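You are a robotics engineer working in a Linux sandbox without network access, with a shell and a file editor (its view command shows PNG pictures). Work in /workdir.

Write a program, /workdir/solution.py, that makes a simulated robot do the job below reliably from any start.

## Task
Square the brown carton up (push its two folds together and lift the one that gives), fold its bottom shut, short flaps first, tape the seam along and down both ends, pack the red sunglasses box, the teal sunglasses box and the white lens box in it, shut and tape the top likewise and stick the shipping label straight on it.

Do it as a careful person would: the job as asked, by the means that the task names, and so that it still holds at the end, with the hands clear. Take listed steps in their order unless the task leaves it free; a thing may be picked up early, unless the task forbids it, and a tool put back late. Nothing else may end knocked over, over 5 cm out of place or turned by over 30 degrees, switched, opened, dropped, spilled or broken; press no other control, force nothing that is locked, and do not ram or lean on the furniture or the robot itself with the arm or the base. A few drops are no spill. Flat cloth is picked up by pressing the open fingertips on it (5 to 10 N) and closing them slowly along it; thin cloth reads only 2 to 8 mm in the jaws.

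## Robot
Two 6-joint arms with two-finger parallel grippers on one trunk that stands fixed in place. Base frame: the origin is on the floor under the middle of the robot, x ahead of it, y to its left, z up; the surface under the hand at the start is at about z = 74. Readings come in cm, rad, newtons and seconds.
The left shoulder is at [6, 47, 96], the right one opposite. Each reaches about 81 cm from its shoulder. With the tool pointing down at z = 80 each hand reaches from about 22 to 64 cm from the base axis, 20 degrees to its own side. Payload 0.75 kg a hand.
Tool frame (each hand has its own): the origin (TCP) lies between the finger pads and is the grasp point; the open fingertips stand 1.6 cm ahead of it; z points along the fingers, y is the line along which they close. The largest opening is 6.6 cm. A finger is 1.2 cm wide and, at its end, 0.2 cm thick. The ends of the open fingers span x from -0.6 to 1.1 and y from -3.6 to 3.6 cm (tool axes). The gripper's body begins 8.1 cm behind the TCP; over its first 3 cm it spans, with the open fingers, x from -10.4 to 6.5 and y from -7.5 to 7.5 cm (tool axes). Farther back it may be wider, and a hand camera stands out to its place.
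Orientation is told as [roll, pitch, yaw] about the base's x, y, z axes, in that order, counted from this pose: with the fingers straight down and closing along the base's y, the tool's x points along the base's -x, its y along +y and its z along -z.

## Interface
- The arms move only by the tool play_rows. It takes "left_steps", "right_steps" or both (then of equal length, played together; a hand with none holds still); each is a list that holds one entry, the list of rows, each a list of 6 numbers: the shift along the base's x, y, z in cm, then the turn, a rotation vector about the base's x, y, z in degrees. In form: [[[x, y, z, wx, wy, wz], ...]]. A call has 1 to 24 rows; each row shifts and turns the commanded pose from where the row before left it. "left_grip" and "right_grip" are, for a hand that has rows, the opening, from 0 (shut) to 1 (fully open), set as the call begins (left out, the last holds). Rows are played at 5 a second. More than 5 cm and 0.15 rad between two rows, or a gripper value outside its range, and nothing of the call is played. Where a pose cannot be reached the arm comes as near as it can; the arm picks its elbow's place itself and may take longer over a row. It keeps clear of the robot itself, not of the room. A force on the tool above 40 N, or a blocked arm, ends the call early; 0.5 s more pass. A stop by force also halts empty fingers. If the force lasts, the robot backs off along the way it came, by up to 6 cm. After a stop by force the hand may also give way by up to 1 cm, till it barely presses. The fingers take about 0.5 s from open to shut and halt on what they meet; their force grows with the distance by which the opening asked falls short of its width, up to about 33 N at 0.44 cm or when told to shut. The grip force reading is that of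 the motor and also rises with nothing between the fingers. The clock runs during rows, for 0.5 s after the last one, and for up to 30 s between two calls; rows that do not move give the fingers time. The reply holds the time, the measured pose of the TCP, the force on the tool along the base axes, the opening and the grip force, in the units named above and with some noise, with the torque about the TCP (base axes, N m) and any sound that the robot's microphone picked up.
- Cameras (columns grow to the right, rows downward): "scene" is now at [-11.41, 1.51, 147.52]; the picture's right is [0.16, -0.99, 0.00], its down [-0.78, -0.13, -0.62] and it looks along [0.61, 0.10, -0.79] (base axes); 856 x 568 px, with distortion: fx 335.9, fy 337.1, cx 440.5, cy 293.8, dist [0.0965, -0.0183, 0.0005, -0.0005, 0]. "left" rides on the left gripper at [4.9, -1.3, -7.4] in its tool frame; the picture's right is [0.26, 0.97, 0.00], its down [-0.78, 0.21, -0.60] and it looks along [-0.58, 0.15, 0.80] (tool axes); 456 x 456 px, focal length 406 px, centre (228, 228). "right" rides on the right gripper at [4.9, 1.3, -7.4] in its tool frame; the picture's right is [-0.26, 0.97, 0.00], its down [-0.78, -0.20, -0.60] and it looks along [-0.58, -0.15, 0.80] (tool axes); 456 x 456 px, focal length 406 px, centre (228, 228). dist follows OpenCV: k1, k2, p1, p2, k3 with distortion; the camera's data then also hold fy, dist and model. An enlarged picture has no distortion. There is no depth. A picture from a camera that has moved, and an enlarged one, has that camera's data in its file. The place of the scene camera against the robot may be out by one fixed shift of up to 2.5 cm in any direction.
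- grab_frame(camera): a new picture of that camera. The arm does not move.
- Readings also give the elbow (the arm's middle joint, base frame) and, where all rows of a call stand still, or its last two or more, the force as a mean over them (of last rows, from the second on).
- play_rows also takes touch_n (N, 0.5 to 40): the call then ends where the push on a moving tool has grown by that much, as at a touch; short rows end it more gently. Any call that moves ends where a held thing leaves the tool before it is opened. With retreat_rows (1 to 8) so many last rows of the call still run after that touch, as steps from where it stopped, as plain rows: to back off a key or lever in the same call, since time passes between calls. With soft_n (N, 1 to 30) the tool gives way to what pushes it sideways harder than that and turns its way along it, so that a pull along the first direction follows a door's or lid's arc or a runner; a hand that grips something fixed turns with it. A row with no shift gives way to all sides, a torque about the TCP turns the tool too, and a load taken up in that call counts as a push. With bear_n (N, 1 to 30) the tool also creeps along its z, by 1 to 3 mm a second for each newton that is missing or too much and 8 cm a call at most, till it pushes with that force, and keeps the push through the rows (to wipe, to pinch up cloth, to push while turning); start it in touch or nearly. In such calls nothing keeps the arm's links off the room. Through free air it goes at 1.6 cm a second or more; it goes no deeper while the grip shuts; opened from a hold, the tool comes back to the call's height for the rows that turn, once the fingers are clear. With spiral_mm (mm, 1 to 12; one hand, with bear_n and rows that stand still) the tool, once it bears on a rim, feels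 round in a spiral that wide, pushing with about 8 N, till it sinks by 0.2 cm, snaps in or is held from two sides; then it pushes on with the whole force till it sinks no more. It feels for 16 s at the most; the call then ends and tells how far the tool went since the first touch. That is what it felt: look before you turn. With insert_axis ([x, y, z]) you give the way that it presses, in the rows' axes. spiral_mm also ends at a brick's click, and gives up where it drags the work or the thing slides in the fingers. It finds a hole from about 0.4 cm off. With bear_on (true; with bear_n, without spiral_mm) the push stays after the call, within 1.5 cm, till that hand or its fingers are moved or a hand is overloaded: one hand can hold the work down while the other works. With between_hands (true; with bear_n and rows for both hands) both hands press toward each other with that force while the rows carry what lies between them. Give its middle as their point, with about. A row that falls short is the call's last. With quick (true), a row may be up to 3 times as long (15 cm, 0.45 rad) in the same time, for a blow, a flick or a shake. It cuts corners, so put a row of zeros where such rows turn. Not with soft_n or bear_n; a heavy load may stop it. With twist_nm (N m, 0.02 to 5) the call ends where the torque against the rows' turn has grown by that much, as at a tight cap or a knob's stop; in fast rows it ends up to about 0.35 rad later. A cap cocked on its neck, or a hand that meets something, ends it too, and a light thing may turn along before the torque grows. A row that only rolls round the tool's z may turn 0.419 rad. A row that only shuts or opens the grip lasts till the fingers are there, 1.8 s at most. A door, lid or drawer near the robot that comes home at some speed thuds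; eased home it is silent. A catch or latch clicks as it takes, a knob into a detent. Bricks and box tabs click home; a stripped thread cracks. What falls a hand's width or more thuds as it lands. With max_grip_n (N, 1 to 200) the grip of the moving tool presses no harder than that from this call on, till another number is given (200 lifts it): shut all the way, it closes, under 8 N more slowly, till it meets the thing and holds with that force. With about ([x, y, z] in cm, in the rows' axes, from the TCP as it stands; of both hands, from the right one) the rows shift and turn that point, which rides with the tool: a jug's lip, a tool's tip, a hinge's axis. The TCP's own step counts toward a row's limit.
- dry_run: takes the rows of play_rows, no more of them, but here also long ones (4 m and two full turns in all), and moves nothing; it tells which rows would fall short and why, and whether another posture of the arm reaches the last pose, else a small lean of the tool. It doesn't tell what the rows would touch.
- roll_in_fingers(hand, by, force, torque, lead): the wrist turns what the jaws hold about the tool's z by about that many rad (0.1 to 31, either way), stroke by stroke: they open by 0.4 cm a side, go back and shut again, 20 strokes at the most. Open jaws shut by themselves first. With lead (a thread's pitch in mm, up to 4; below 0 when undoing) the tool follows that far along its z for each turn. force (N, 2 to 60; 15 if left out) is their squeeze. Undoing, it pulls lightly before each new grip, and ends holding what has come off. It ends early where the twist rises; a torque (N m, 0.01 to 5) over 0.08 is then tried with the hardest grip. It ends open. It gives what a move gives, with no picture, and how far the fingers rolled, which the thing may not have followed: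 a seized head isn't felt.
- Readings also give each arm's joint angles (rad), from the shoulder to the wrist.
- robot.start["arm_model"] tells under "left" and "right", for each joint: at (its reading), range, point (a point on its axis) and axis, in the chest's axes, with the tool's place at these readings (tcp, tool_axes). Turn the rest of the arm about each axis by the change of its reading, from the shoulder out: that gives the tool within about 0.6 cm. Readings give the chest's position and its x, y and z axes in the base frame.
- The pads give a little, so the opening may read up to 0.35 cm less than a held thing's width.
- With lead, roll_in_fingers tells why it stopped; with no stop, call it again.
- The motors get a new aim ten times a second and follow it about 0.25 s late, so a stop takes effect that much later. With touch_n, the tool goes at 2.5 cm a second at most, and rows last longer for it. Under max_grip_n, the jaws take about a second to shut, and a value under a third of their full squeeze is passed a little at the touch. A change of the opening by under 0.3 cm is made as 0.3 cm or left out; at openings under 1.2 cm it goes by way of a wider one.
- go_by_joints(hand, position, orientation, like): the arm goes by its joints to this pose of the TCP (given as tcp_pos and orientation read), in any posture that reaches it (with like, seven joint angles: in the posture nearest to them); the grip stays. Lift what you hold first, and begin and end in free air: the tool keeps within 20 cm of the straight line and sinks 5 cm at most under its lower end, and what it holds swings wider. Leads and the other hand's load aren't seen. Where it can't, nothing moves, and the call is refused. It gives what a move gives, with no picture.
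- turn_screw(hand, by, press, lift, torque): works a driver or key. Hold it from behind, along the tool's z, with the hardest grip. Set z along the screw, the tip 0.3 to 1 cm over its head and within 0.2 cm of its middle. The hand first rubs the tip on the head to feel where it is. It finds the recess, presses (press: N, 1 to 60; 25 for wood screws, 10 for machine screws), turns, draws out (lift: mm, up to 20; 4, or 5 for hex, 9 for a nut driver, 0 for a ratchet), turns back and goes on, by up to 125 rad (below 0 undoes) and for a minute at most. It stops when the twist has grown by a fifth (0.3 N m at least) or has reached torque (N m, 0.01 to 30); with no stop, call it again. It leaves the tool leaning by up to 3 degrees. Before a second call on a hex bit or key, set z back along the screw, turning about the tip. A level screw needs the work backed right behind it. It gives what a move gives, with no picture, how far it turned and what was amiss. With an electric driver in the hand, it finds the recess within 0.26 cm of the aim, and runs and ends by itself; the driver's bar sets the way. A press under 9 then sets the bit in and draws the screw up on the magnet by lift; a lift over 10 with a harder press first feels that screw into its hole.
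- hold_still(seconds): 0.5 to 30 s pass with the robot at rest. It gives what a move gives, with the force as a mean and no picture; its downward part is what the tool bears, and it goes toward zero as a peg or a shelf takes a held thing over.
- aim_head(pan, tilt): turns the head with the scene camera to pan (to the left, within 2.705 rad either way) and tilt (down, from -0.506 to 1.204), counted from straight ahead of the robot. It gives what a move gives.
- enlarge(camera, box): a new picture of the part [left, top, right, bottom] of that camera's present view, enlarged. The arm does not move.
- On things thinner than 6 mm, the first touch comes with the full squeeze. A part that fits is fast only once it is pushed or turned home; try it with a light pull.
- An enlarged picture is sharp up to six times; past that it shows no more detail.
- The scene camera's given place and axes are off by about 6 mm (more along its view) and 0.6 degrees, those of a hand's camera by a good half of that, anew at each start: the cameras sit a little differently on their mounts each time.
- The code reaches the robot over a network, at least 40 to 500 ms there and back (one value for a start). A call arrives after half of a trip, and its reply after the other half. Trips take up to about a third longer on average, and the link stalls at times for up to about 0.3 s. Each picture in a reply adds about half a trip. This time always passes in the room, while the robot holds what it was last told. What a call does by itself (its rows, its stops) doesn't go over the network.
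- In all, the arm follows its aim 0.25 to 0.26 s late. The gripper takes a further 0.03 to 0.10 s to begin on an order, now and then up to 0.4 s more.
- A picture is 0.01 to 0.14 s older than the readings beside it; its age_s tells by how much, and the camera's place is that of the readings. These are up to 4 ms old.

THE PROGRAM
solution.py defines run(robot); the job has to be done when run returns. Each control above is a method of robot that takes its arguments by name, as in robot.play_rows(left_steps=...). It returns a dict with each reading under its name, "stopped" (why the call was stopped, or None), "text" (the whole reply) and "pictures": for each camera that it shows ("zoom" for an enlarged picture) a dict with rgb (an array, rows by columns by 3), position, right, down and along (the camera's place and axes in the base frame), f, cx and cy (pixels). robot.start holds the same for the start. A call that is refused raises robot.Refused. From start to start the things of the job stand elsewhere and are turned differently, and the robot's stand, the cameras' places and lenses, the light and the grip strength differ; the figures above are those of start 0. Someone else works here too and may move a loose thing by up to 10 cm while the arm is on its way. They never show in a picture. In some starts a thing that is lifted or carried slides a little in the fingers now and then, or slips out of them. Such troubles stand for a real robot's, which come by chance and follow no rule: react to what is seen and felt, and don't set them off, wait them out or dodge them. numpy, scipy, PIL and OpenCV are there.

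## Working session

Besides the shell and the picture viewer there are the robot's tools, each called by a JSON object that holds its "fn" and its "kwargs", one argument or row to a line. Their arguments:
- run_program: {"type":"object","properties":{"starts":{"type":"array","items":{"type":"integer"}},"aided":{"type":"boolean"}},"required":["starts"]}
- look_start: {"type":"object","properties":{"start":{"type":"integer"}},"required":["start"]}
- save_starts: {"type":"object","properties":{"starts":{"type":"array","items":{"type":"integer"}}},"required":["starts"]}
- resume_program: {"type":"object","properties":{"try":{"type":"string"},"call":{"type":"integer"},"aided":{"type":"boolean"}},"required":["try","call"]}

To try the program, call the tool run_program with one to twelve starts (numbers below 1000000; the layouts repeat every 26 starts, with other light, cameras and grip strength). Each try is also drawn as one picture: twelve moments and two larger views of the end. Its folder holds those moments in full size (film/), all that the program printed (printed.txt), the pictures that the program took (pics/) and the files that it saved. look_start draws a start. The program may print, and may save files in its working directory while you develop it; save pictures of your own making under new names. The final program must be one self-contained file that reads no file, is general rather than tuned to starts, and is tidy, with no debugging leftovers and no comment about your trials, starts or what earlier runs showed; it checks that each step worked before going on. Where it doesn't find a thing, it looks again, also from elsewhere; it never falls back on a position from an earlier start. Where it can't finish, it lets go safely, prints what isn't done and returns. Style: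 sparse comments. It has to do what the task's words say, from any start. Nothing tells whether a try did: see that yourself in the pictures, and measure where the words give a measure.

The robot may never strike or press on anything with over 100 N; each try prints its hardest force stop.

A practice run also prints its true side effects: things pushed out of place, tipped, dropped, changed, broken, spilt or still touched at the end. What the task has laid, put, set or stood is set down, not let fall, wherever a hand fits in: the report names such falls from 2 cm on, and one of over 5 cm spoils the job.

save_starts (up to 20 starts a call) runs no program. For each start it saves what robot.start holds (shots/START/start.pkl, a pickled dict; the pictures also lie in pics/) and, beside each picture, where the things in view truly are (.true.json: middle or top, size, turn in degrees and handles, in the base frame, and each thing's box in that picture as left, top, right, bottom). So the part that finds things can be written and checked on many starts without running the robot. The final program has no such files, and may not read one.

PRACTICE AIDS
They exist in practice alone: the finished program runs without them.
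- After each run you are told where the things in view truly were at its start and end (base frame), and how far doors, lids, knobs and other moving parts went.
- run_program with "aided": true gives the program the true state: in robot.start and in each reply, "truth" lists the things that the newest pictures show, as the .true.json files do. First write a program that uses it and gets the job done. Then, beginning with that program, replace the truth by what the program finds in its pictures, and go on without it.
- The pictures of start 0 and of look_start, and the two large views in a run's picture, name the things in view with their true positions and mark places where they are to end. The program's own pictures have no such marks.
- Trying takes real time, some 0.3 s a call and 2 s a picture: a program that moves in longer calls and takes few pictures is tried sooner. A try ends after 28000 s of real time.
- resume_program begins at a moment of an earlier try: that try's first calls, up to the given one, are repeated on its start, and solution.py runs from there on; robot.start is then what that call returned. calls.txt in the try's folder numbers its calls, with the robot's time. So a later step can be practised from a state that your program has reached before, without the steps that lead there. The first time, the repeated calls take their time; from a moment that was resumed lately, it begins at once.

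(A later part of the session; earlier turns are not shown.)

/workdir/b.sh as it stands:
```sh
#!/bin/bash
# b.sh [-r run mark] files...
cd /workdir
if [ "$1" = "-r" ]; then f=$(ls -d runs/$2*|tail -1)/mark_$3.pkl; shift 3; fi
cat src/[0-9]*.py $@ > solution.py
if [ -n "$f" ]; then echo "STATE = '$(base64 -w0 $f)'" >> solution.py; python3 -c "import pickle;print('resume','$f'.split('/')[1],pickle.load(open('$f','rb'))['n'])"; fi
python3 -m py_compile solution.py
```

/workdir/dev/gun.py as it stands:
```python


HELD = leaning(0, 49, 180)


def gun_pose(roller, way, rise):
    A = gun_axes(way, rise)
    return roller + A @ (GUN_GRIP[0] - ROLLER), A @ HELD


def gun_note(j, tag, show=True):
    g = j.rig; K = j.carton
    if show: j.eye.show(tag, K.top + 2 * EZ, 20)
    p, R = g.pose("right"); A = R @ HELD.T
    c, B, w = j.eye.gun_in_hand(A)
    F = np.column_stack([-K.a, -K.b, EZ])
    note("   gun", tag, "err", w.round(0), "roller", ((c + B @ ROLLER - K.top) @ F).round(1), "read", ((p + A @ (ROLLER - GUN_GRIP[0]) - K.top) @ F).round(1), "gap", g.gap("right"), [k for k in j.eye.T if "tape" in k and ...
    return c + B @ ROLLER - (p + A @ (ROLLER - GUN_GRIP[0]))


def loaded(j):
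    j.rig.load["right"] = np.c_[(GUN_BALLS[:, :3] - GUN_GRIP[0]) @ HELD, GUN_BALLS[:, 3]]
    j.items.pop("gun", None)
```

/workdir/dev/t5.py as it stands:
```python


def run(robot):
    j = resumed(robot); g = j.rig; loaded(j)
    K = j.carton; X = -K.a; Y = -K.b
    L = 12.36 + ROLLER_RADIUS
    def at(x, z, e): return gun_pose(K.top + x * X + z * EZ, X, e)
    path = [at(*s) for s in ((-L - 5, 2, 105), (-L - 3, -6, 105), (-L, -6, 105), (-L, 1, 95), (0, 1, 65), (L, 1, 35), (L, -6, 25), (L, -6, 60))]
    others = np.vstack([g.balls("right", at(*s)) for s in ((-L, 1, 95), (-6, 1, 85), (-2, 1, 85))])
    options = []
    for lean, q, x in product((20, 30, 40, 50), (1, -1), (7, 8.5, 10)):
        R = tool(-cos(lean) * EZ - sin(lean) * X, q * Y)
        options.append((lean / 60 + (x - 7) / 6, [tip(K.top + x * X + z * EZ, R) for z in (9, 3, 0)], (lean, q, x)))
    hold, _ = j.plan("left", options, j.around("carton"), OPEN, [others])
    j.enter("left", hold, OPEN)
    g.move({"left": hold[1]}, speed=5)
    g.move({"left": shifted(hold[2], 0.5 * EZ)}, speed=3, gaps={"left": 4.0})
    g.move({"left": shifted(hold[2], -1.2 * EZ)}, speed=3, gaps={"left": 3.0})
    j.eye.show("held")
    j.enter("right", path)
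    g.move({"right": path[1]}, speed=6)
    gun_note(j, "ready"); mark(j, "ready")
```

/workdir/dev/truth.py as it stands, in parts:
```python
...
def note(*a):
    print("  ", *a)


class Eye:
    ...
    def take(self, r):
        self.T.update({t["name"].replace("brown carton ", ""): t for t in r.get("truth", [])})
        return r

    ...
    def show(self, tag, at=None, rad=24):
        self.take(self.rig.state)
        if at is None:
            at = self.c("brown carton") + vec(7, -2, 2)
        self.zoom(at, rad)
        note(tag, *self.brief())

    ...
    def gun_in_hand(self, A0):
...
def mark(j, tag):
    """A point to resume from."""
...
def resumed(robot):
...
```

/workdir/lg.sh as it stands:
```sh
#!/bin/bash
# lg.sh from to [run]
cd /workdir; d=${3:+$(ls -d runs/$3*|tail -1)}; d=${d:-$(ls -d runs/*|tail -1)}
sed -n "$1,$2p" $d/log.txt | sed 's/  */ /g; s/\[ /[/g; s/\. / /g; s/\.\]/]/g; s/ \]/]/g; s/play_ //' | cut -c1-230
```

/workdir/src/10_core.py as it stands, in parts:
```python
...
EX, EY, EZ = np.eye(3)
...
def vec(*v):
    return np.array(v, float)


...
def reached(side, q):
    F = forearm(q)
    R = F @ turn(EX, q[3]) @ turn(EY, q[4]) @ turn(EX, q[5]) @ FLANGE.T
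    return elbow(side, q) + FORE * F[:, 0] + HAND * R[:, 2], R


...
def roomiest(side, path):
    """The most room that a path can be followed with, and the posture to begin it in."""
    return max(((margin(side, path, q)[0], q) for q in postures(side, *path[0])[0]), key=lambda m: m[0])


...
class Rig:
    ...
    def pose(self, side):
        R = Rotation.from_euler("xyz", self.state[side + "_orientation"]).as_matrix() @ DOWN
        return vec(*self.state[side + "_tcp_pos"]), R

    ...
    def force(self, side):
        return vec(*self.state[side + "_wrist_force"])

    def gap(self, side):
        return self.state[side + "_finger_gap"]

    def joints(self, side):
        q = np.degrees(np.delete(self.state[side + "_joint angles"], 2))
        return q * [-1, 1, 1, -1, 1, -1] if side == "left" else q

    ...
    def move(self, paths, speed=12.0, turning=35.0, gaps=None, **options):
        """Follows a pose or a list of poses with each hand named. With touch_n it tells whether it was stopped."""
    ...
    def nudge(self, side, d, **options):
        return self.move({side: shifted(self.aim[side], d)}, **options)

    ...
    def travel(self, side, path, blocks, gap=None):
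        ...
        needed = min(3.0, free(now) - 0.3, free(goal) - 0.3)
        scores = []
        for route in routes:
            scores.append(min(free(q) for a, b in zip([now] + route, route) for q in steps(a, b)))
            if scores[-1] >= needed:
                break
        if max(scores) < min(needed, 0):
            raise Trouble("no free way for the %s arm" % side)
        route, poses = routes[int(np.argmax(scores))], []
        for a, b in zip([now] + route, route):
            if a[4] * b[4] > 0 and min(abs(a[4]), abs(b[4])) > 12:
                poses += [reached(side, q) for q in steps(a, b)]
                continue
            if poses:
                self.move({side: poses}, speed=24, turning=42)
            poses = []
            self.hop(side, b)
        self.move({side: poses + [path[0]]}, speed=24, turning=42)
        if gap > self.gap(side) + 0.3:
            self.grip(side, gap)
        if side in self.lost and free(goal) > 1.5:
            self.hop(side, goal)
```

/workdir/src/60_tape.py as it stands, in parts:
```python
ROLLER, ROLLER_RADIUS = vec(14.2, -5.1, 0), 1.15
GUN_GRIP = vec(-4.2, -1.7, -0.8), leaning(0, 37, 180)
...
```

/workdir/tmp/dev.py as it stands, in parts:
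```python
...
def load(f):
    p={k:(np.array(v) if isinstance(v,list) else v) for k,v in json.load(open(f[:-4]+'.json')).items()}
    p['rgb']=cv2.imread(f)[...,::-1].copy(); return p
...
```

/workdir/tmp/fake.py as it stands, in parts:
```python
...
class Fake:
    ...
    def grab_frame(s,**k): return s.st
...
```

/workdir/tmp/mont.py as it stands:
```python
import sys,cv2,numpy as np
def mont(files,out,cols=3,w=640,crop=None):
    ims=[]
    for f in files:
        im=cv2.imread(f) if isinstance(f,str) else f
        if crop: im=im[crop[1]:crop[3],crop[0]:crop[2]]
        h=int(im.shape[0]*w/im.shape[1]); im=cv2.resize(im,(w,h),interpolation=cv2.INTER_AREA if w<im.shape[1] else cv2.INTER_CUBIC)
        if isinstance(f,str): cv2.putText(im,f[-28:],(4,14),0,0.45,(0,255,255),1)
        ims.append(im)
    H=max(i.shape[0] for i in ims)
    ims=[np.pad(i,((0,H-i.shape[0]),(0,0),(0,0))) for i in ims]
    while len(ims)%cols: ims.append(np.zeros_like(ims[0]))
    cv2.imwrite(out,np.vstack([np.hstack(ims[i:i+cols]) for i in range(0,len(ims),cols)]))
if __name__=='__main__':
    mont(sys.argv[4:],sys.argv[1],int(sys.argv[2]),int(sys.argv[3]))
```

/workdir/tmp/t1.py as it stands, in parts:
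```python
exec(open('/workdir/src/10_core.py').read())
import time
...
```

{"fn": "resume_program", "kwargs": {
  "try": "050_start1",
  "call": 202,
  "aided": true
}}

```text
start 1: the program crashed; ended at 478 s after 9 calls; force stops 0; side effects: parcel back bottom is still touched; parcel front bottom is still touched; picture: runs/051_start1/film.png
truly, at the start (base frame, cm): brown carton middle [34.7, -12.3, 74.2], turned -76.0 degrees; red sunglasses box middle [41.1, 8.3, 76.1], turned 13.0 degrees; brown carton inside top [30.4, -13.4, 82.8], turned -76.0 degrees; teal sunglasses box middle [43.6, 19.9, 76.1], turned 9.0 degrees; white lens box middle [59.5, 5.6, 76.0], turned -164.0 degrees; shipping label middle [58.3, 22.5, 81.5], turned -93.0 degrees; brown carton left wall middle [33.9, -8.9, 74.9], turned to 2.0 degrees (shut 90.0, open 0.0); brown carton left bottom flap middle [25.2, -11.1, 74.9], turned to 0.0 degrees (shut 90.0, open 0.0); brown carton front bottom flap middle [25.6, -14.6, 74.2], turned to 0.0 degrees (shut 90.0, open 0.0); brown carton left top flap middle [42.6, -6.7, 74.9], turned to 0.0 degrees (shut 90.0, open 0.0); brown carton back wall middle [39.0, -28.7, 75.2], turned to 178.0 degrees (shut 90.0, open 0.0); brown carton back bottom flap middle [29.9, -31.1, 75.2], turned to 0.0 degrees (shut 90.0, open 0.0); brown carton front top flap middle [43.8, -10.0, 74.2], turned to 0.0 degrees (shut 90.0, open 0.0); brown carton back top flap middle [48.1, -26.4, 75.2], turned to 0.0 degrees (shut 90.0, open 0.0); label feeder middle [60.9, 22.4, 77.7], turned -93.0 degrees
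truly, at the end (base frame, cm): brown carton middle [34.6, -16.6, 87.6], turned -41.0 degrees; red sunglasses box middle [34.4, 28.0, 76.1], turned 16.0 degrees; brown carton inside top [40.4, -10.1, 92.1], turned -41.0 degrees; teal sunglasses box middle [43.6, 19.9, 76.1], turned 9.0 degrees; white lens box middle [59.5, 5.6, 76.0], turned -164.0 degrees; shipping label middle [58.3, 22.5, 81.5], turned -93.0 degrees; brown carton left bottom flap middle [34.5, -5.0, 92.3], turned to 90.0 degrees (shut 90.0, open 0.0); brown carton left wall middle [31.3, -2.1, 87.6], turned to 89.0 degrees (shut 90.0, open 0.0); brown carton front bottom flap middle [37.5, -13.4, 92.8], turned to 88.9 degrees (shut 90.0, open 0.0); brown carton back bottom flap middle [43.5, -7.0, 92.7], turned to 90.3 degrees (shut 90.0, open 0.0); brown carton back wall middle [46.3, -3.7, 87.6], turned to 91.0 degrees (shut 90.0, open 0.0); brown carton right bottom flap middle [46.4, -15.3, 92.3], turned to 90.0 degrees (shut 90.0, open 0.0); brown carton left top flap middle [31.3, -2.1, 78.7], turned to -0.9 degrees (shut 90.0, open 0.0); brown carton front top flap middle [34.7, -16.5, 78.3], turned to 1.4 degrees (shut 90.0, open 0.0); brown carton right wall middle [49.6, -18.2, 87.6], turned to 89.0 degrees (shut 90.0, open 0.0); red tape gun middle [68.3, -52.6, 76.9], turned 125.0 degrees
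truly, parts that move: brown carton left wall turns from 90 (shut) to 0 (open) degrees: 2 at the start, 2 to 89.3 on the way, 89 at the end; brown carton left bottom flap turns from 90 (shut) to 0 (open) degrees: 0 at the start, 0 to 90 on the way, 90 at the end; brown carton front bottom flap turns from 90 (shut) to 0 (open) degrees: 0 at the start, 0 to 90.3 on the way, 88.9 at the end; brown carton left top flap turns from 90 (shut) to 0 (open) degrees: 0 at the start, -0.9 to 0 on the way, -0.9 at the end; brown carton back wall turns from 90 (shut) to 0 (open) degrees: 178 at the start, 90.7 to 178 on the way, 91 at the end; brown carton back bottom flap turns from 90 (shut) to 0 (open) degrees: 0 at the start, 0 to 90.3 on the way, 90.3 at the end; brown carton front top flap turns from 90 (shut) to 0 (open) degrees: 0 at the start, -1.4 to 1.4 on the way, 1.4 at the end; brown carton back top flap turns from 90 (shut) to 0 (open) degrees: 0 at the start, 0 to 2.6 on the way, 0.8 at the end
   plan left 2.0 (30, 1, 7)
   held {'backB': 90, 'frontB': 89, 'leftB': 90, 'leftwall': 89, 'rightB': 90} [34.6, -16.6, 87.6] -41.0 90
Traceback (most recent call last):
  File "solution.py", line 1170, in run
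    j.enter("right", path)
    ~~~~~~~^^^^^^^^^^^^^^^
  File "solution.py", line 529, in enter
    self.rig.travel(side, path, self.around(), gap)
    ~~~~~~~~~~~~~~~^^^^^^^^^^^^^^^^^^^^^^^^^^^^^^^^
  File "solution.py", line 385, in travel
    self.move({side: poses + [path[0]]}, speed=24, turning=42)
    ~~~~~~~~~^^^^^^^^^^^^^^^^^^^^^^^^^^^^^^^^^^^^^^^^^^^^^^^^^
  File "solution.py", line 280, in move
    raise Trouble(self.state["stopped"] or "a pose is out of reach")
<run_path>.Trouble: stopped in row 17 (right hand): the held thing left the tool; the commanded pose is now the measured one
```

```bash
cd /workdir && ./lg.sh 1 30; ls runs/051_start1 runs/051_start1/film; tail -5 runs/051_start1/calls.txt | cut -c1-300
```

```text
1 {'left_grip': 1.0} L d[0 0 0] tip[27.2 52.1 105.9] F[0 0 0] g6.6 
2 L d[17.9 -32.7 -0.8] tip[45.1 19.5 105.1] F[-4 2 -0] g6.6 
3 L d[-10.3 -24.1 -3.7] tip[35.2 -4.8 101.1] F[-2 5 -1] g6.6 
4 L d[0 0 -6] tip[35.2 -5.4 96.2] F[0 -1 5] g6.6 
5 {'left_grip': 0.61} L d[0 0 -2.5] tip[35.2 -5.5 94.2] F[1 -1 7] g3.9 
6 {'left_grip': 0.45} L d[0 0 -1.7] tip[35.2 -5.6 92.9] F[-3 2 14] g3.0 
7 grab_ {'camera': 'scene'} 
8 enlar {'camera': 'scene'} 
9 R d[18.4 17.3 14.2] tip[58 -45.2 100.4] F[0 -0 0] g0.0 STOP stopped in row 17 (right hand): the held thing left the tool; the commanded pose is now the measured one 
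runs/051_start1:
calls.txt
film
film.png
log.txt
pics
printed.txt
solution.py

runs/051_start1/film:
00_391s.png
01_391s.png
02_411s.png
03_411s.png
04_435s.png
05_435s.png
06_459s.png
07_459s.png
08_474s.png
09_474s.png
10_478s.png
11_478s.png
207 472.3 s play_rows
208 473.5 s play_rows
209 473.6 s grab_frame
210 473.7 s enlarge
211 478.2 s play_rows
```

View /workdir/runs/051_start1/film.png

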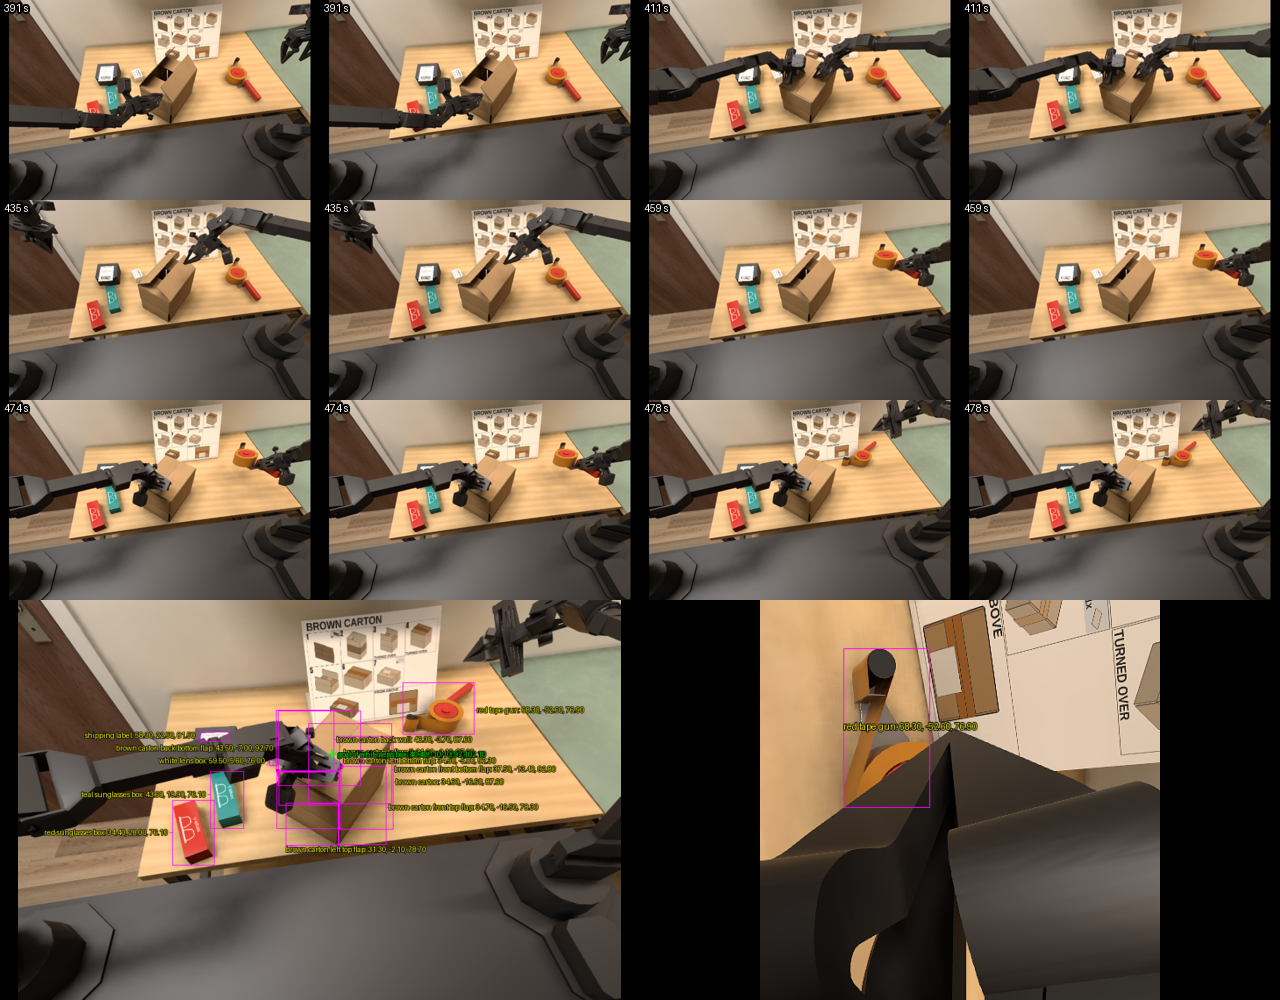

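```bash
cd /workdir && ls runs/050_start1/pics | tail -12; ls runs/008*/pics runs/00[5-9]*/pics | grep zoom | head -30; ls tmp/*.png | head -40; cat tmp/dev.py | head -60
```

```text
234_zoom.json
234_zoom.png
242_scene.json
242_scene.png
243_zoom.json
243_zoom.png
244_scene.json
244_scene.png
250_zoom.json
250_zoom.png
253_zoom.json
253_zoom.png
003_zoom.json
003_zoom.png
005_zoom.json
005_zoom.png
007_zoom.json
007_zoom.png
011_zoom.json
011_zoom.png
030_zoom.json
030_zoom.png
003_zoom.json
003_zoom.png
026_zoom.json
026_zoom.png
028_zoom.json
028_zoom.png
029_zoom.json
029_zoom.png
014_zoom.json
014_zoom.png
031_zoom.json
031_zoom.png
048_zoom.json
048_zoom.png
012_zoom.json
012_zoom.png
017_zoom.json
017_zoom.png
024_zoom.json
024_zoom.png
tmp/m.png
tmp/m2.png
import sys,json,glob,os; sys.path[:0]=['/workdir/src','/workdir/tmp']
from base import *
from mont import mont
np.set_printoptions(suppress=True,precision=2,linewidth=200)
def load(f):
    p={k:(np.array(v) if isinstance(v,list) else v) for k,v in json.load(open(f[:-4]+'.json')).items()}
    p['rgb']=cv2.imread(f)[...,::-1].copy(); return p
def ortho(p,o,a,b,sa,sb,step,lines=1):
    im=sample(p,grid(np.array(o,float),a,b,sa,sb,step))[...,::-1].copy()
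    ov=im.copy()
    if lines:
        for s in np.arange(np.ceil(sa[0]),sa[1],lines):
            u=int(round((s-sa[0])/step)); cv2.line(ov,(u,0),(u,im.shape[0]),(255,255,0) if s%5==0 else (255,255,255),1)
            if s%5==0: cv2.putText(im,'%d'%s,(u+2,12),0,.45,(255,0,0),1);cv2.putText(ov,'%d'%s,(u+2,12),0,.45,(255,0,0),1)
        for s in np.arange(np.ceil(sb[0]),sb[1],lines):
            u=int(round((s-sb[0])/step)); cv2.line(ov,(0,u),(im.shape[1],u),(255,255,0) if s%5==0 else (255,255,255),1)
            if s%5==0: cv2.putText(im,'%d'%s,(2,u-2),0,.45,(255,0,0),1);cv2.putText(ov,'%d'%s,(2,u-2),0,.45,(255,0,0),1)
    return cv2.addWeighted(im,.7,ov,.3,0)
def last(): return sorted(glob.glob('/workdir/runs/*'))[-1]
```

```bash
cd /workdir && python3 tmp/mont.py tmp/m.png 3 520 runs/050_start1/pics/250_zoom.png runs/050_start1/pics/253_zoom.png $(ls runs/005*/pics/0*zoom.png | head -4); ls runs/00[2-9]*/pics/*right.png | head -20
```

```text
runs/002_start1/pics/000_right.png
runs/003_start3/pics/000_right.png
runs/004_start3/pics/000_right.png
runs/005_start3/pics/000_right.png
runs/005_start3/pics/008_right.png
runs/006_start3/pics/000_right.png
runs/006_start3/pics/005_right.png
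runs/006_start3/pics/007_right.png
runs/006_start3/pics/010_right.png
runs/006_start3/pics/012_right.png
runs/006_start3/pics/015_right.png
runs/006_start3/pics/017_right.png
runs/006_start3/pics/021_right.png
runs/006_start3/pics/030_right.png
runs/007_start3/pics/000_right.png
runs/007_start3/pics/006_right.png
runs/007_start3/pics/008_right.png
runs/007_start3/pics/012_right.png
runs/007_start3/pics/023_right.png
runs/007_start3/pics/026_right.png
```

View /workdir/tmp/m.png

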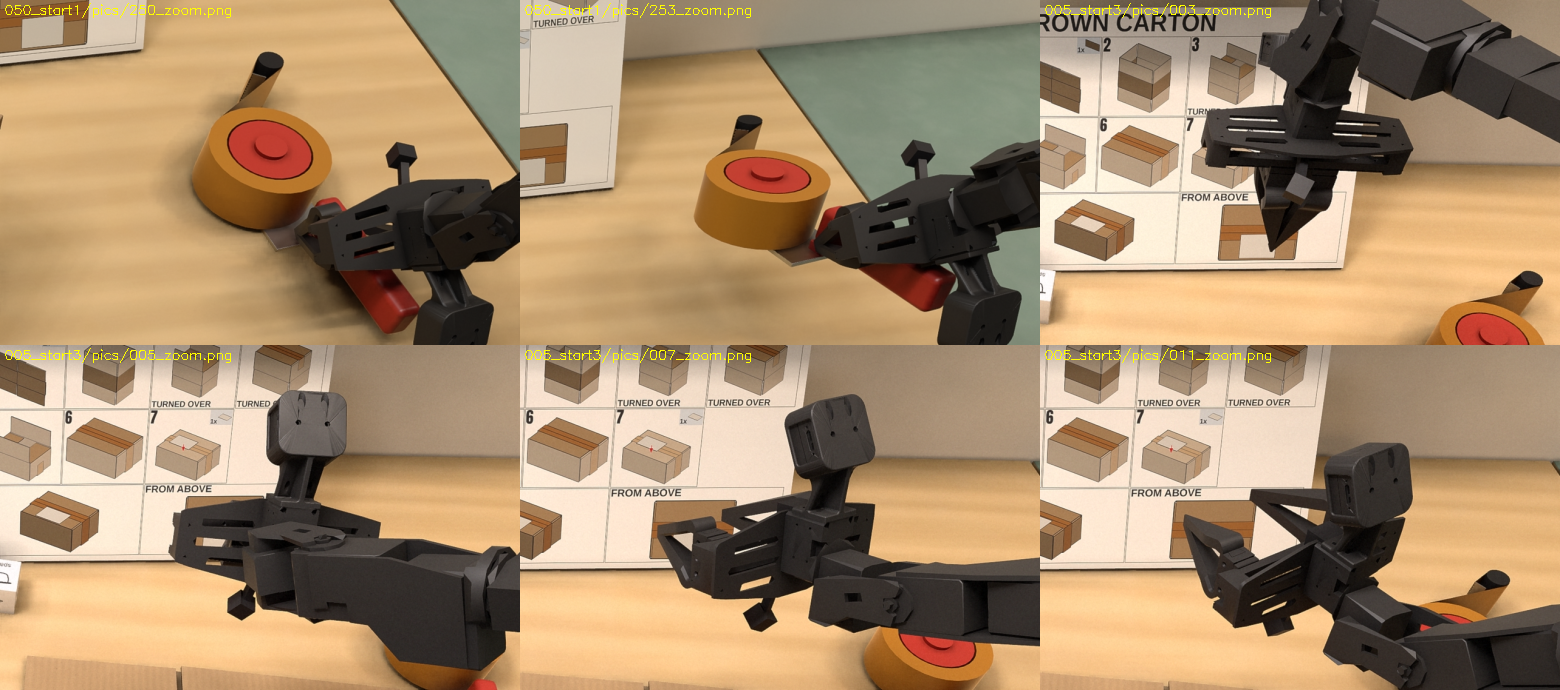

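```bash
cd /workdir && cat > dev/t6.py <<'E'


def slip(j, tag):
    g = j.rig
    p, R = g.pose("right"); A = R @ HELD.T
    j.eye.take(g.robot.grab_frame(camera="right")) if "red tape gun" not in [t["name"] for t in g.state.get("truth", [])] else None
    c, B, w = j.eye.gun_in_hand(A)
    note(tag, "err", w.round(0), "tcp in gun", (B.T @ (p - c)).round(1), "gravity", (-B[2]).round(2), "gap", g.gap("right"), g.state["right_gripper_force"], g.joints("right").round())


def run(robot):
    j = resumed(robot); g = j.rig; loaded(j)
    K = j.carton; X = -K.a
    L = 12.36 + ROLLER_RADIUS
    def at(x, z, e): return gun_pose(K.top + x * X + z * EZ, X, e)
    path = [at(*s) for s in ((-L - 5, 2, 105), (-L - 3, -6, 105), (-L, -6, 105), (-L, 1, 95), (0, 1, 65), (L, 1, 35), (L, -6, 25), (L, -6, 60))]
    q0, q1 = g.joints("right"), roomiest("right", path)[1]
    slip(j, "start")
    for t in np.arange(1, 13) / 12:
        g.move({"right": reached("right", q0 + t * (q1 - q0))}, speed=10, turning=20)
        slip(j, "%.2f" % t)
E
./b.sh -r 050 gun dev/truth.py dev/gun.py dev/t6.py
```

```text
resume 050_start1 202
```

{"fn": "resume_program", "kwargs": {
  "try": "050_start1",
  "call": 202,
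  "aided": true
}}

```text
start 1: the program ran to its end; ended at 478 s after 12 calls; force stops 0; side effects: parcel gun is still touched; picture: runs/052_start1/film.png
truly, at the start (base frame, cm): brown carton middle [34.7, -12.3, 74.2], turned -76.0 degrees; red sunglasses box middle [41.1, 8.3, 76.1], turned 13.0 degrees; brown carton inside top [30.4, -13.4, 82.8], turned -76.0 degrees; teal sunglasses box middle [43.6, 19.9, 76.1], turned 9.0 degrees; white lens box middle [59.5, 5.6, 76.0], turned -164.0 degrees; shipping label middle [58.3, 22.5, 81.5], turned -93.0 degrees; brown carton left wall middle [33.9, -8.9, 74.9], turned to 2.0 degrees (shut 90.0, open 0.0); brown carton left bottom flap middle [25.2, -11.1, 74.9], turned to 0.0 degrees (shut 90.0, open 0.0); brown carton front bottom flap middle [25.6, -14.6, 74.2], turned to 0.0 degrees (shut 90.0, open 0.0); brown carton left top flap middle [42.6, -6.7, 74.9], turned to 0.0 degrees (shut 90.0, open 0.0); brown carton back wall middle [39.0, -28.7, 75.2], turned to 178.0 degrees (shut 90.0, open 0.0); brown carton back bottom flap middle [29.9, -31.1, 75.2], turned to 0.0 degrees (shut 90.0, open 0.0); brown carton front top flap middle [43.8, -10.0, 74.2], turned to 0.0 degrees (shut 90.0, open 0.0); brown carton back top flap middle [48.1, -26.4, 75.2], turned to 0.0 degrees (shut 90.0, open 0.0); label feeder middle [60.9, 22.4, 77.7], turned -93.0 degrees
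truly, at the end (base frame, cm): brown carton middle [34.8, -16.4, 87.6], turned -41.0 degrees; red sunglasses box middle [34.4, 28.0, 76.1], turned 16.0 degrees; teal sunglasses box middle [43.6, 19.9, 76.1], turned 9.0 degrees; white lens box middle [59.5, 5.6, 76.0], turned -164.0 degrees; shipping label middle [58.3, 22.5, 81.5], turned -93.0 degrees; red tape gun middle [61.1, -28.4, 106.5], turned 146.0 degrees; brown carton right bottom flap middle [46.5, -15.1, 92.5], turned to 88.1 degrees (shut 90.0, open 0.0); brown carton back bottom flap middle [44.1, -6.1, 95.3], turned to 53.1 degrees (shut 90.0, open 0.0); brown carton front bottom flap middle [37.0, -13.8, 95.3], turned to 53.0 degrees (shut 90.0, open 0.0); carton leaflet middle [79.1, -28.5, 87.3], turned -90.0 degrees; brown carton right top flap middle [49.8, -18.0, 78.7], turned to -0.7 degrees (shut 90.0, open 0.0); brown carton back wall middle [46.4, -3.5, 87.6], turned to 90.8 degrees (shut 90.0, open 0.0); brown carton left bottom flap middle [34.6, -4.8, 92.5], turned to 88.0 degrees (shut 90.0, open 0.0); brown carton back top flap middle [46.3, -3.6, 78.3], turned to 2.2 degrees (shut 90.0, open 0.0); brown carton front top flap middle [34.8, -16.4, 78.3], turned to 0.2 degrees (shut 90.0, open 0.0)
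truly, parts that move: brown carton left wall turns from 90 (shut) to 0 (open) degrees: 2 at the start, 2 to 2 on the way, 2 at the end; brown carton left bottom flap turns from 90 (shut) to 0 (open) degrees: 0 at the start, 0 to 88 on the way, 88 at the end; brown carton front bottom flap turns from 90 (shut) to 0 (open) degrees: 0 at the start, 0 to 53 on the way, 53 at the end; brown carton left top flap turns from 90 (shut) to 0 (open) degrees: 0 at the start, 0 to 0 on the way, 0 at the end; brown carton back wall turns from 90 (shut) to 0 (open) degrees: 178 at the start, 90.8 to 178 on the way, 90.8 at the end; brown carton back bottom flap turns from 90 (shut) to 0 (open) degrees: 0 at the start, 0 to 53.1 on the way, 53.1 at the end; brown carton front top flap turns from 90 (shut) to 0 (open) degrees: 0 at the start, 0 to 0.2 on the way, 0.2 at the end; brown carton back top flap turns from 90 (shut) to 0 (open) degrees: 0 at the start, 0 to 2.2 on the way, 2.2 at the end
   start err [-3. -1.  1.] tcp in gun [-4.5 -1.6 -1.1] gravity [ 0.24  0.02 -0.97] gap 2.19 24.6 [-25.  -3. 134.  45.  27. 111.]
   0.08 err [ 1. -1.  1.] tcp in gun [-4.5 -1.6 -1.1] gravity [ 0.23  0.07 -0.97] gap 2.19 24.7 [-23.  -1. 127.  43.  33. 100.]
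   0.17 err [-0. -0.  1.] tcp in gun [-4.4 -1.6 -1.1] gravity [ 0.23  0.21 -0.95] gap 2.19 25.3 [-20.   3. 119.  42.  37.  88.]
   0.25 err [-1. -1.  1.] tcp in gun [-4.4 -1.6 -1.1] gravity [ 0.23  0.35 -0.91] gap 2.19 25.0 [-17.   6. 111.  41.  42.  76.]
   0.33 err [-1. -1.  1.] tcp in gun [-4.3 -1.5 -1.1] gravity [ 0.29  0.46 -0.84] gap 2.19 25.1 [-14.   9. 103.  41.  47.  64.]
   0.42 err [-1. -1.  1.] tcp in gun [-4.3 -1.6 -1.1] gravity [ 0.35  0.57 -0.74] gap 2.19 25.1 [-11.  12.  95.  40.  51.  52.]
   0.50 err [-2. -1.  1.] tcp in gun [-4.2 -1.6 -1. ] gravity [ 0.43  0.65 -0.63] gap 2.19 24.6 [-8. 15. 87. 39. 55. 40.]
   0.58 err [-1. -0.  1.] tcp in gun [-4.1 -1.6 -1. ] gravity [ 0.53  0.67 -0.51] gap 2.19 24.4 [-5. 19. 79. 38. 60. 28.]
   0.67 err [-3. -1.  0.] tcp in gun [-4.2 -1.7 -1. ] gravity [ 0.63  0.68 -0.38] gap 2.19 25.1 [-2. 22. 71. 37. 64. 17.]
   0.75 err [-1. -1.  1.] tcp in gun [-4.2 -1.8 -1. ] gravity [ 0.74  0.61 -0.28] gap 2.19 25.3 [ 1. 25. 63. 36. 69.  5.]
   0.83 err [-2. -0.  0.] tcp in gun [-4.2 -1.8 -1. ] gravity [ 0.83  0.53 -0.16] gap 2.19 25.2 [ 3. 28. 55. 36. 74. -7.]
   0.92 err [-3. -0.  1.] tcp in gun [-4.2 -1.8 -1.1] gravity [ 0.91  0.4  -0.07] gap 2.19 25.3 [  6.  31.  47.  35.  78. -19.]
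   1.00 err [-4.  0.  1.] tcp in gun [-4.3 -1.8 -1.1] gravity [ 0.97  0.26 -0.02] gap 2.19 25.6 [  9.  35.  38.  34.  83. -30.]
```

```bash
cd /workdir && ./lg.sh 1 12; grep -n "slip\|slid\|left the" runs/0*/printed.txt | head
```

```text
1 R d[3.1 1.6 0.8] tip[45.6 -54.8 90.8] F[-4 1 -4] g2.2 
2 R d[3.4 1.7 2.1] tip[49.1 -53.1 92.9] F[-3 1 -4] g2.2 
3 R d[3 2 2.1] tip[52.2 -51 94.9] F[-3 2 -4] g2.2 
4 R d[2.7 2.3 2.1] tip[54.8 -48.7 96.9] F[-2 1 -5] g2.2 
5 R d[2.3 2.5 2] tip[57.1 -46 98.9] F[-4 1 -5] g2.2 
6 R d[1.8 2.7 2] tip[59 -43.4 100.8] F[-4 0 -5] g2.2 
7 R d[1.4 2.8 1.9] tip[60.5 -40.5 102.6] F[-5 0 -5] g2.2 
8 R d[1 2.9 1.8] tip[61.6 -37.6 104.3] F[-4 2 -6] g2.2 
9 R d[0.6 2.9 1.6] tip[62.2 -34.6 105.9] F[-7 0 -6] g2.2 
10 R d[0.2 2.9 1.5] tip[62.4 -31.8 107.4] F[-6 0 -6] g2.2 
11 R d[-0.2 2.8 1.4] tip[62.2 -28.8 108.6] F[-7 -1 -6] g2.2 
12 R d[-0.5 2.7 1.2] tip[61.8 -26.1 109.9] F[-8 -0 -7] g2.2 
runs/017_start0/printed.txt:1:{'left': {'at': [0.68295, 0.04398, 0.0, 1.74638, 0.00052, 1.36258, 0.6812], 'range': [[-3.05433, 3.05433], [-1.81514, 1.22173], [0.0, 0.0], [0.03491, 3.10669], [-3.05433, 3.05433], [-1.8326, 2.19911], [-3.05433, 3.05433]], 'point': [[6.0, 47.0, -4.8], [6.0, 47.0, 0.0], [6.0, 47.0, 0.0], [11.64, 42.41, 29.71], [26.78, 30.09, 25.35], [34.35, 23.93, 23.17], [34.25, 24.0, 12.7]], 'axis': [[0.0, 0.0, -1.0], [0.6311, 0.7757, 0.0], [0.0, 0.0, 0.0], [0.6311, 0.7757, 0.0], [-0.757, 0.616, 0.2179], [0.6311, 0.7757, -0.0005], [0.0093, -0.0069, 0.9999]], 'slides': [False, False, False, False, False, False, False], 'tcp': [34.17, 24.07, 3.2], 'tool_axes': [[-1.0, 0.0009, 0.0085], [0.001, 1.0, 0.0069], [-0.0085, 0.0069, -0.9999]]}, 'right': {'at': [1.08682, 0.48189, 0.0, 1.0376, 0.00192, 1.6359, 1.08228], 'range': [[-3.05433, 3.05433], [-1.81514, 1.22173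], [0.0, 0.0], [0.03491, 3.10669], [-3.05433, 3.05433], [-1.8326, 2.19911], [-3.05433, 3.05433]], 'point': [[6.0, -47.0, -4.81], [6.0, -47.0, 0.0], [6.0, -47.0, 0.0], [14.93, -30.02, 23.82], [24.22, -12.34, 24.85], [28.87, -3.5, 25.36], [28.79, -3.62, 14.89]], 'axis': [[0.0, 0.0, 1.0], [-0.8851, 0.4654, 0.0], [0.0, 0.0, 0.0], [-0.8851, 0.4654, 0.0], [0.4648, 0.8839, 0.0513], [-0.8852, 0.4653, 0.0018], [-0.008, -0.0113, -0.9999]], 'slides': [False, False, False, False, False, False, False], 'tcp': [28.72, -3.73, 5.39], 'tool_axes': [[-1.0, -0.0038, 0.0073], [-0.0038, 0.9999, -0.0113], [-0.0072, -0.0113, -0.9999]]}}
runs/017_start3/printed.txt:1:{'left': {'at': [0.94632, 0.4955, 0.0, 0.99327, -0.00017, 1.66539, 0.94527], 'range': [[-3.05433, 3.05433], [-1.81514, 1.22173], [0.0, 0.0], [0.03491, 3.10669], [-3.05433, 3.05433], [-1.8326, 2.19911], [-3.05433, 3.05433]], 'point': [[6.0, 47.0, -4.8], [6.0, 47.0, 0.0], [6.0, 47.0, 0.0], [17.4, 31.18, 23.56], [29.05, 15.01, 25.2], [34.88, 6.92, 26.02], [34.81, 7.03, 15.55]], 'axis': [[0.0, 0.0, -1.0], [0.8113, 0.5846, 0.0], [0.0, 0.0, 0.0], [0.8113, 0.5846, 0.0], [-0.5826, 0.8086, -0.0821], [0.8113, 0.5846, 0.0001], [0.0072, -0.0102, 0.9999]], 'slides': [False, False, False, False, False, False, False], 'tcp': [34.74, 7.12, 6.05], 'tool_axes': [[-1.0, 0.0003, 0.0064], [0.0004, 0.9999, 0.0102], [-0.0064, 0.0102, -0.9999]]}, 'right': {'at': [0.71768, 0.17541, 0.0, 1.54863, 0.0014, 1.43012, 0.71611], 'range': [[-3.05433, 3.05433], [-1.81514, 1.22173], [0.0, 0.0], [0.03491, 3.10669], [-3.05433, 3.05433], [-1.8326, 2.19911], [-3.05433, 3.05433]], 'point': [[6.0, -47.0, -4.81], [6.0, -47.0, 0.0], [6.0, -47.0, 0.0], [14.36, -39.7, 28.5], [29.25, -26.7, 25.45], [36.69, -20.2, 23.92], [36.59, -20.28, 13.45]], 'axis': [[0.0, 0.0, 1.0], [-0.6577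, 0.7533, 0.0], [0.0, 0.0, 0.0], [-0.6577, 0.7533, 0.0], [0.7445, 0.65, -0.1526], [-0.6575, 0.7534, 0.0013], [-0.0102, -0.0072, -0.9999]], 'slides': [False, False, False, False, False, False, False], 'tcp': [36.5, -20.35, 3.95], 'tool_axes': [[-1.0, -0.0006, 0.0094], [-0.0006, 1.0, -0.0072], [-0.0094, -0.0072, -0.9999]]}}
runs/017_start5/printed.txt:1:{'left': {'at': [0.47805, 0.13579, 0.0, 1.66749, 0.00122, 1.35001, 0.4763], 'range': [[-3.05433, 3.05433], [-1.81514, 1.22173], [0.0, 0.0], [0.03491, 3.10669], [-3.05433, 3.05433], [-1.8326, 2.19911], [-3.05433, 3.05433]], 'point': [[6.0, 47.0, -4.81], [6.0, 47.0, 0.0], [6.0, 47.0, 0.0], [14.84, 42.42, 28.92], [32.12, 33.47, 24.31], [40.76, 28.99, 22.01], [40.65, 29.03, 11.53]], 'axis': [[0.0, 0.0, -1.0], [0.46, 0.8879, 0.0], [0.0, 0.0, 0.0], [0.46, 0.8879, 0.0], [-0.864, 0.4476, 0.2304], [0.4598, 0.888, -0.0012], [0.011, -0.0043, 0.9999]], 'slides': [False, False, False, False, False, False, False], 'tcp': [40.55, 29.08, 2.03], 'tool_axes': [[-0.9999, 0.0006, 0.0102], [0.0007, 1.0, 0.0043], [-0.0102, 0.0043, -0.9999]]}, 'right': {'at': [0.94789, 0.50178, 0.0, 0.96342, 0.00105, 1.69105, 0.94544], 'range': [[-3.05433, 3.05433], [-1.81514, 1.22173], [0.0, 0.0], [0.03491, 3.10669], [-3.05433, 3.05433], [-1.8326, 2.19911], [-3.05433, 3.05433]], 'point': [[6.0, -47.0, -4.8], [6.0, -47.0, 0.0], [6.0, -47.0, 0.0], [17.46, -31.04, 23.44], [29.07, -14.89, 25.55], [34.87, -6.81, 26.6], [34.77, -6.93, 16.13]], 'axis': [[0.0, 0.0, 1.0], [-0.8121, 0.5835, 0.0], [0.0, 0.0, 0.0], [-0.8121, 0.5835, 0.0], [0.5802, 0.8076, 0.1054], [-0.8122, 0.5834, 0.001], [-0.0094, -0.0113, -0.9999]], 'slides': [False, False, False, False, False, False, False], 'tcp': [34.69, -7.04, 6.63], 'tool_axes': [[-1.0, -0.0017, 0.0086], [-0.0018, 0.9999, -0.0113],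 [-0.0086, -0.0113, -0.9999]]}}
runs/051_start1/printed.txt:19:<run_path>.Trouble: stopped in row 17 (right hand): the held thing left the tool; the commanded pose is now the measured one
```

```bash
cd /workdir && python3 - <<'E'
s=open('src/10_core.py').read()
s=s.replace('''        route, poses = routes[int(np.argmax(scores))], []
''','''        route, poses = routes[int(np.argmax(scores))], []
        pace = dict(speed=10, turning=20) if len(self.load[side]) else dict(speed=24, turning=42)
''')
s=s.replace("self.move({side: poses}, speed=24, turning=42)","self.move({side: poses}, **pace)").replace("self.move({side: poses + [path[0]]}, speed=24, turning=42)","self.move({side: poses + [path[0]]}, **pace)")
open('src/10_core.py','w').write(s)
E
./b.sh -r 050 gun dev/truth.py dev/gun.py dev/t5.py
```

```text
resume 050_start1 202
```

{"fn": "resume_program", "kwargs": {
  "try": "050_start1",
  "call": 202,
  "aided": true
}}

```text
start 1: the program ran to its end; ended at 489 s after 13 calls; force stops 0; side effects: parcel back bottom is still touched; parcel front bottom is still touched; parcel gun is still touched; picture: runs/053_start1/film.png
truly, at the start (base frame, cm): brown carton middle [34.7, -12.3, 74.2], turned -76.0 degrees; red sunglasses box middle [41.1, 8.3, 76.1], turned 13.0 degrees; brown carton inside top [30.4, -13.4, 82.8], turned -76.0 degrees; teal sunglasses box middle [43.6, 19.9, 76.1], turned 9.0 degrees; white lens box middle [59.5, 5.6, 76.0], turned -164.0 degrees; shipping label middle [58.3, 22.5, 81.5], turned -93.0 degrees; brown carton left wall middle [33.9, -8.9, 74.9], turned to 2.0 degrees (shut 90.0, open 0.0); brown carton left bottom flap middle [25.2, -11.1, 74.9], turned to 0.0 degrees (shut 90.0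, open 0.0); brown carton front bottom flap middle [25.6, -14.6, 74.2], turned to 0.0 degrees (shut 90.0, open 0.0); brown carton left top flap middle [42.6, -6.7, 74.9], turned to 0.0 degrees (shut 90.0, open 0.0); brown carton back wall middle [39.0, -28.7, 75.2], turned to 178.0 degrees (shut 90.0, open 0.0); brown carton back bottom flap middle [29.9, -31.1, 75.2], turned to 0.0 degrees (shut 90.0, open 0.0); brown carton front top flap middle [43.8, -10.0, 74.2], turned to 0.0 degrees (shut 90.0, open 0.0); brown carton back top flap middle [48.1, -26.4, 75.2], turned to 0.0 degrees (shut 90.0, open 0.0); label feeder middle [60.9, 22.4, 77.7], turned -93.0 degrees
truly, at the end (base frame, cm): brown carton middle [34.7, -16.5, 87.6], turned -41.0 degrees; red sunglasses box middle [34.4, 28.0, 76.1], turned 16.0 degrees; brown carton inside top [40.4, -10.0, 92.1], turned -41.0 degrees; teal sunglasses box middle [43.6, 19.9, 76.1], turned 9.0 degrees; white lens box middle [59.5, 5.6, 76.0], turned -164.0 degrees; shipping label middle [58.3, 22.5, 81.5], turned -93.0 degrees; brown carton left bottom flap middle [34.6, -4.9, 92.3], turned to 90.0 degrees (shut 90.0, open 0.0); red tape gun middle [59.6, -27.2, 96.4], turned 152.0 degrees; brown carton left wall middle [31.4, -2.0, 87.6], turned to 89.0 degrees (shut 90.0, open 0.0); brown carton front bottom flap middle [37.6, -13.3, 92.8], turned to 89.1 degrees (shut 90.0, open 0.0); brown carton back bottom flap middle [43.5, -6.9, 92.7], turned to 90.3 degrees (shut 90.0, open 0.0); brown carton back wall middle [46.4, -3.6, 87.6], turned to 91.0 degrees (shut 90.0, open 0.0); brown carton right bottom flap middle [46.5, -15.2, 92.3], turned to 90.0 degrees (shut 90.0, open 0.0); brown carton left top flap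 middle [31.3, -2.0, 78.7], turned to -0.9 degrees (shut 90.0, open 0.0); brown carton right wall middle [49.7, -18.1, 87.6], turned to 89.1 degrees (shut 90.0, open 0.0); brown carton front top flap middle [34.8, -16.5, 78.3], turned to 0.8 degrees (shut 90.0, open 0.0)
truly, parts that move: brown carton left wall turns from 90 (shut) to 0 (open) degrees: 2 at the start, 2 to 89.3 on the way, 89 at the end; brown carton left bottom flap turns from 90 (shut) to 0 (open) degrees: 0 at the start, 0 to 90 on the way, 90 at the end; brown carton front bottom flap turns from 90 (shut) to 0 (open) degrees: 0 at the start, 0 to 89.1 on the way, 89.1 at the end; brown carton left top flap turns from 90 (shut) to 0 (open) degrees: 0 at the start, -0.9 to 0 on the way, -0.9 at the end; brown carton back wall turns from 90 (shut) to 0 (open) degrees: 178 at the start, 90.7 to 178 on the way, 91 at the end; brown carton back bottom flap turns from 90 (shut) to 0 (open) degrees: 0 at the start, 0 to 90.3 on the way, 90.3 at the end; brown carton front top flap turns from 90 (shut) to 0 (open) degrees: 0 at the start, 0 to 0.8 on the way, 0.8 at the end; brown carton back top flap turns from 90 (shut) to 0 (open) degrees: 0 at the start, 0 to 2.2 on the way, 1.6 at the end
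   plan left 2.0 (30, 1, 7)
   held {'backB': 90, 'frontB': 89, 'leftB': 90, 'leftwall': 89, 'rightB': 90} [34.7, -16.5, 87.6] -41.0 90
   ready {'backB': 90, 'frontB': 89, 'leftB': 90, 'leftwall': 89, 'rightB': 90} [34.7, -16.5, 87.6] -41.0 90
      gun ready err [-3.  0.  0.] roller [-17.    1.5  -8.8] read [-16.7   1.1  -8.8] gap 2.19 []
MARK ready 215
```

```bash
cd /workdir && cat > dev/t6.py <<'E'


def run(robot):
    j = resumed(robot); g = j.rig; loaded(j)
    K = j.carton; X = -K.a; Y = -K.b; F = np.column_stack([X, Y, EZ])
    L = 12.36 + ROLLER_RADIUS
    off = np.zeros(3)
    def at(x, z, e): return gun_pose(K.top + F @ (vec(x, 0, z) + off), X, e)
    def read():
        p, R = g.pose("right")
        return (p + R @ HELD.T @ (ROLLER - GUN_GRIP[0]) - K.top) @ F
    for _ in range(2):
        off[:] += (vec(-L - 2, 0, -5.5) - read()) * [0, 1, 1] * 0.8
        g.move({"right": at(-L - 2, -5.5, 100)}, speed=4)
    gun_note(j, "aligned", False)
    for x, z, e in ((-L, -5.5, 100), (-L + 1.2, -5.5, 100), (-L + 1.2, -3, 100), (-L + 1.2, -1, 100), (-L + 1.5, 0, 100), (-L + 3, -0.5, 95), (-7, -1, 90), (-3, -1, 85)):
        g.move({"right": at(x, z, e)}, speed=3)
        print(x, z, e, g.force("right"))
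        gun_note(j, "", x > -8 or z == -1)
    mark(j, "half")
    g.nudge("left", 3 * EZ, speed=3); j.eye.show("left up")
    g.nudge("left", 5 * EZ + 8 * X, speed=6); j.eye.show("left away")
    print(list(j.eye.T))
E
./b.sh -r 053 ready dev/truth.py dev/gun.py dev/t6.py
```

```text
resume 053_start1 215
```

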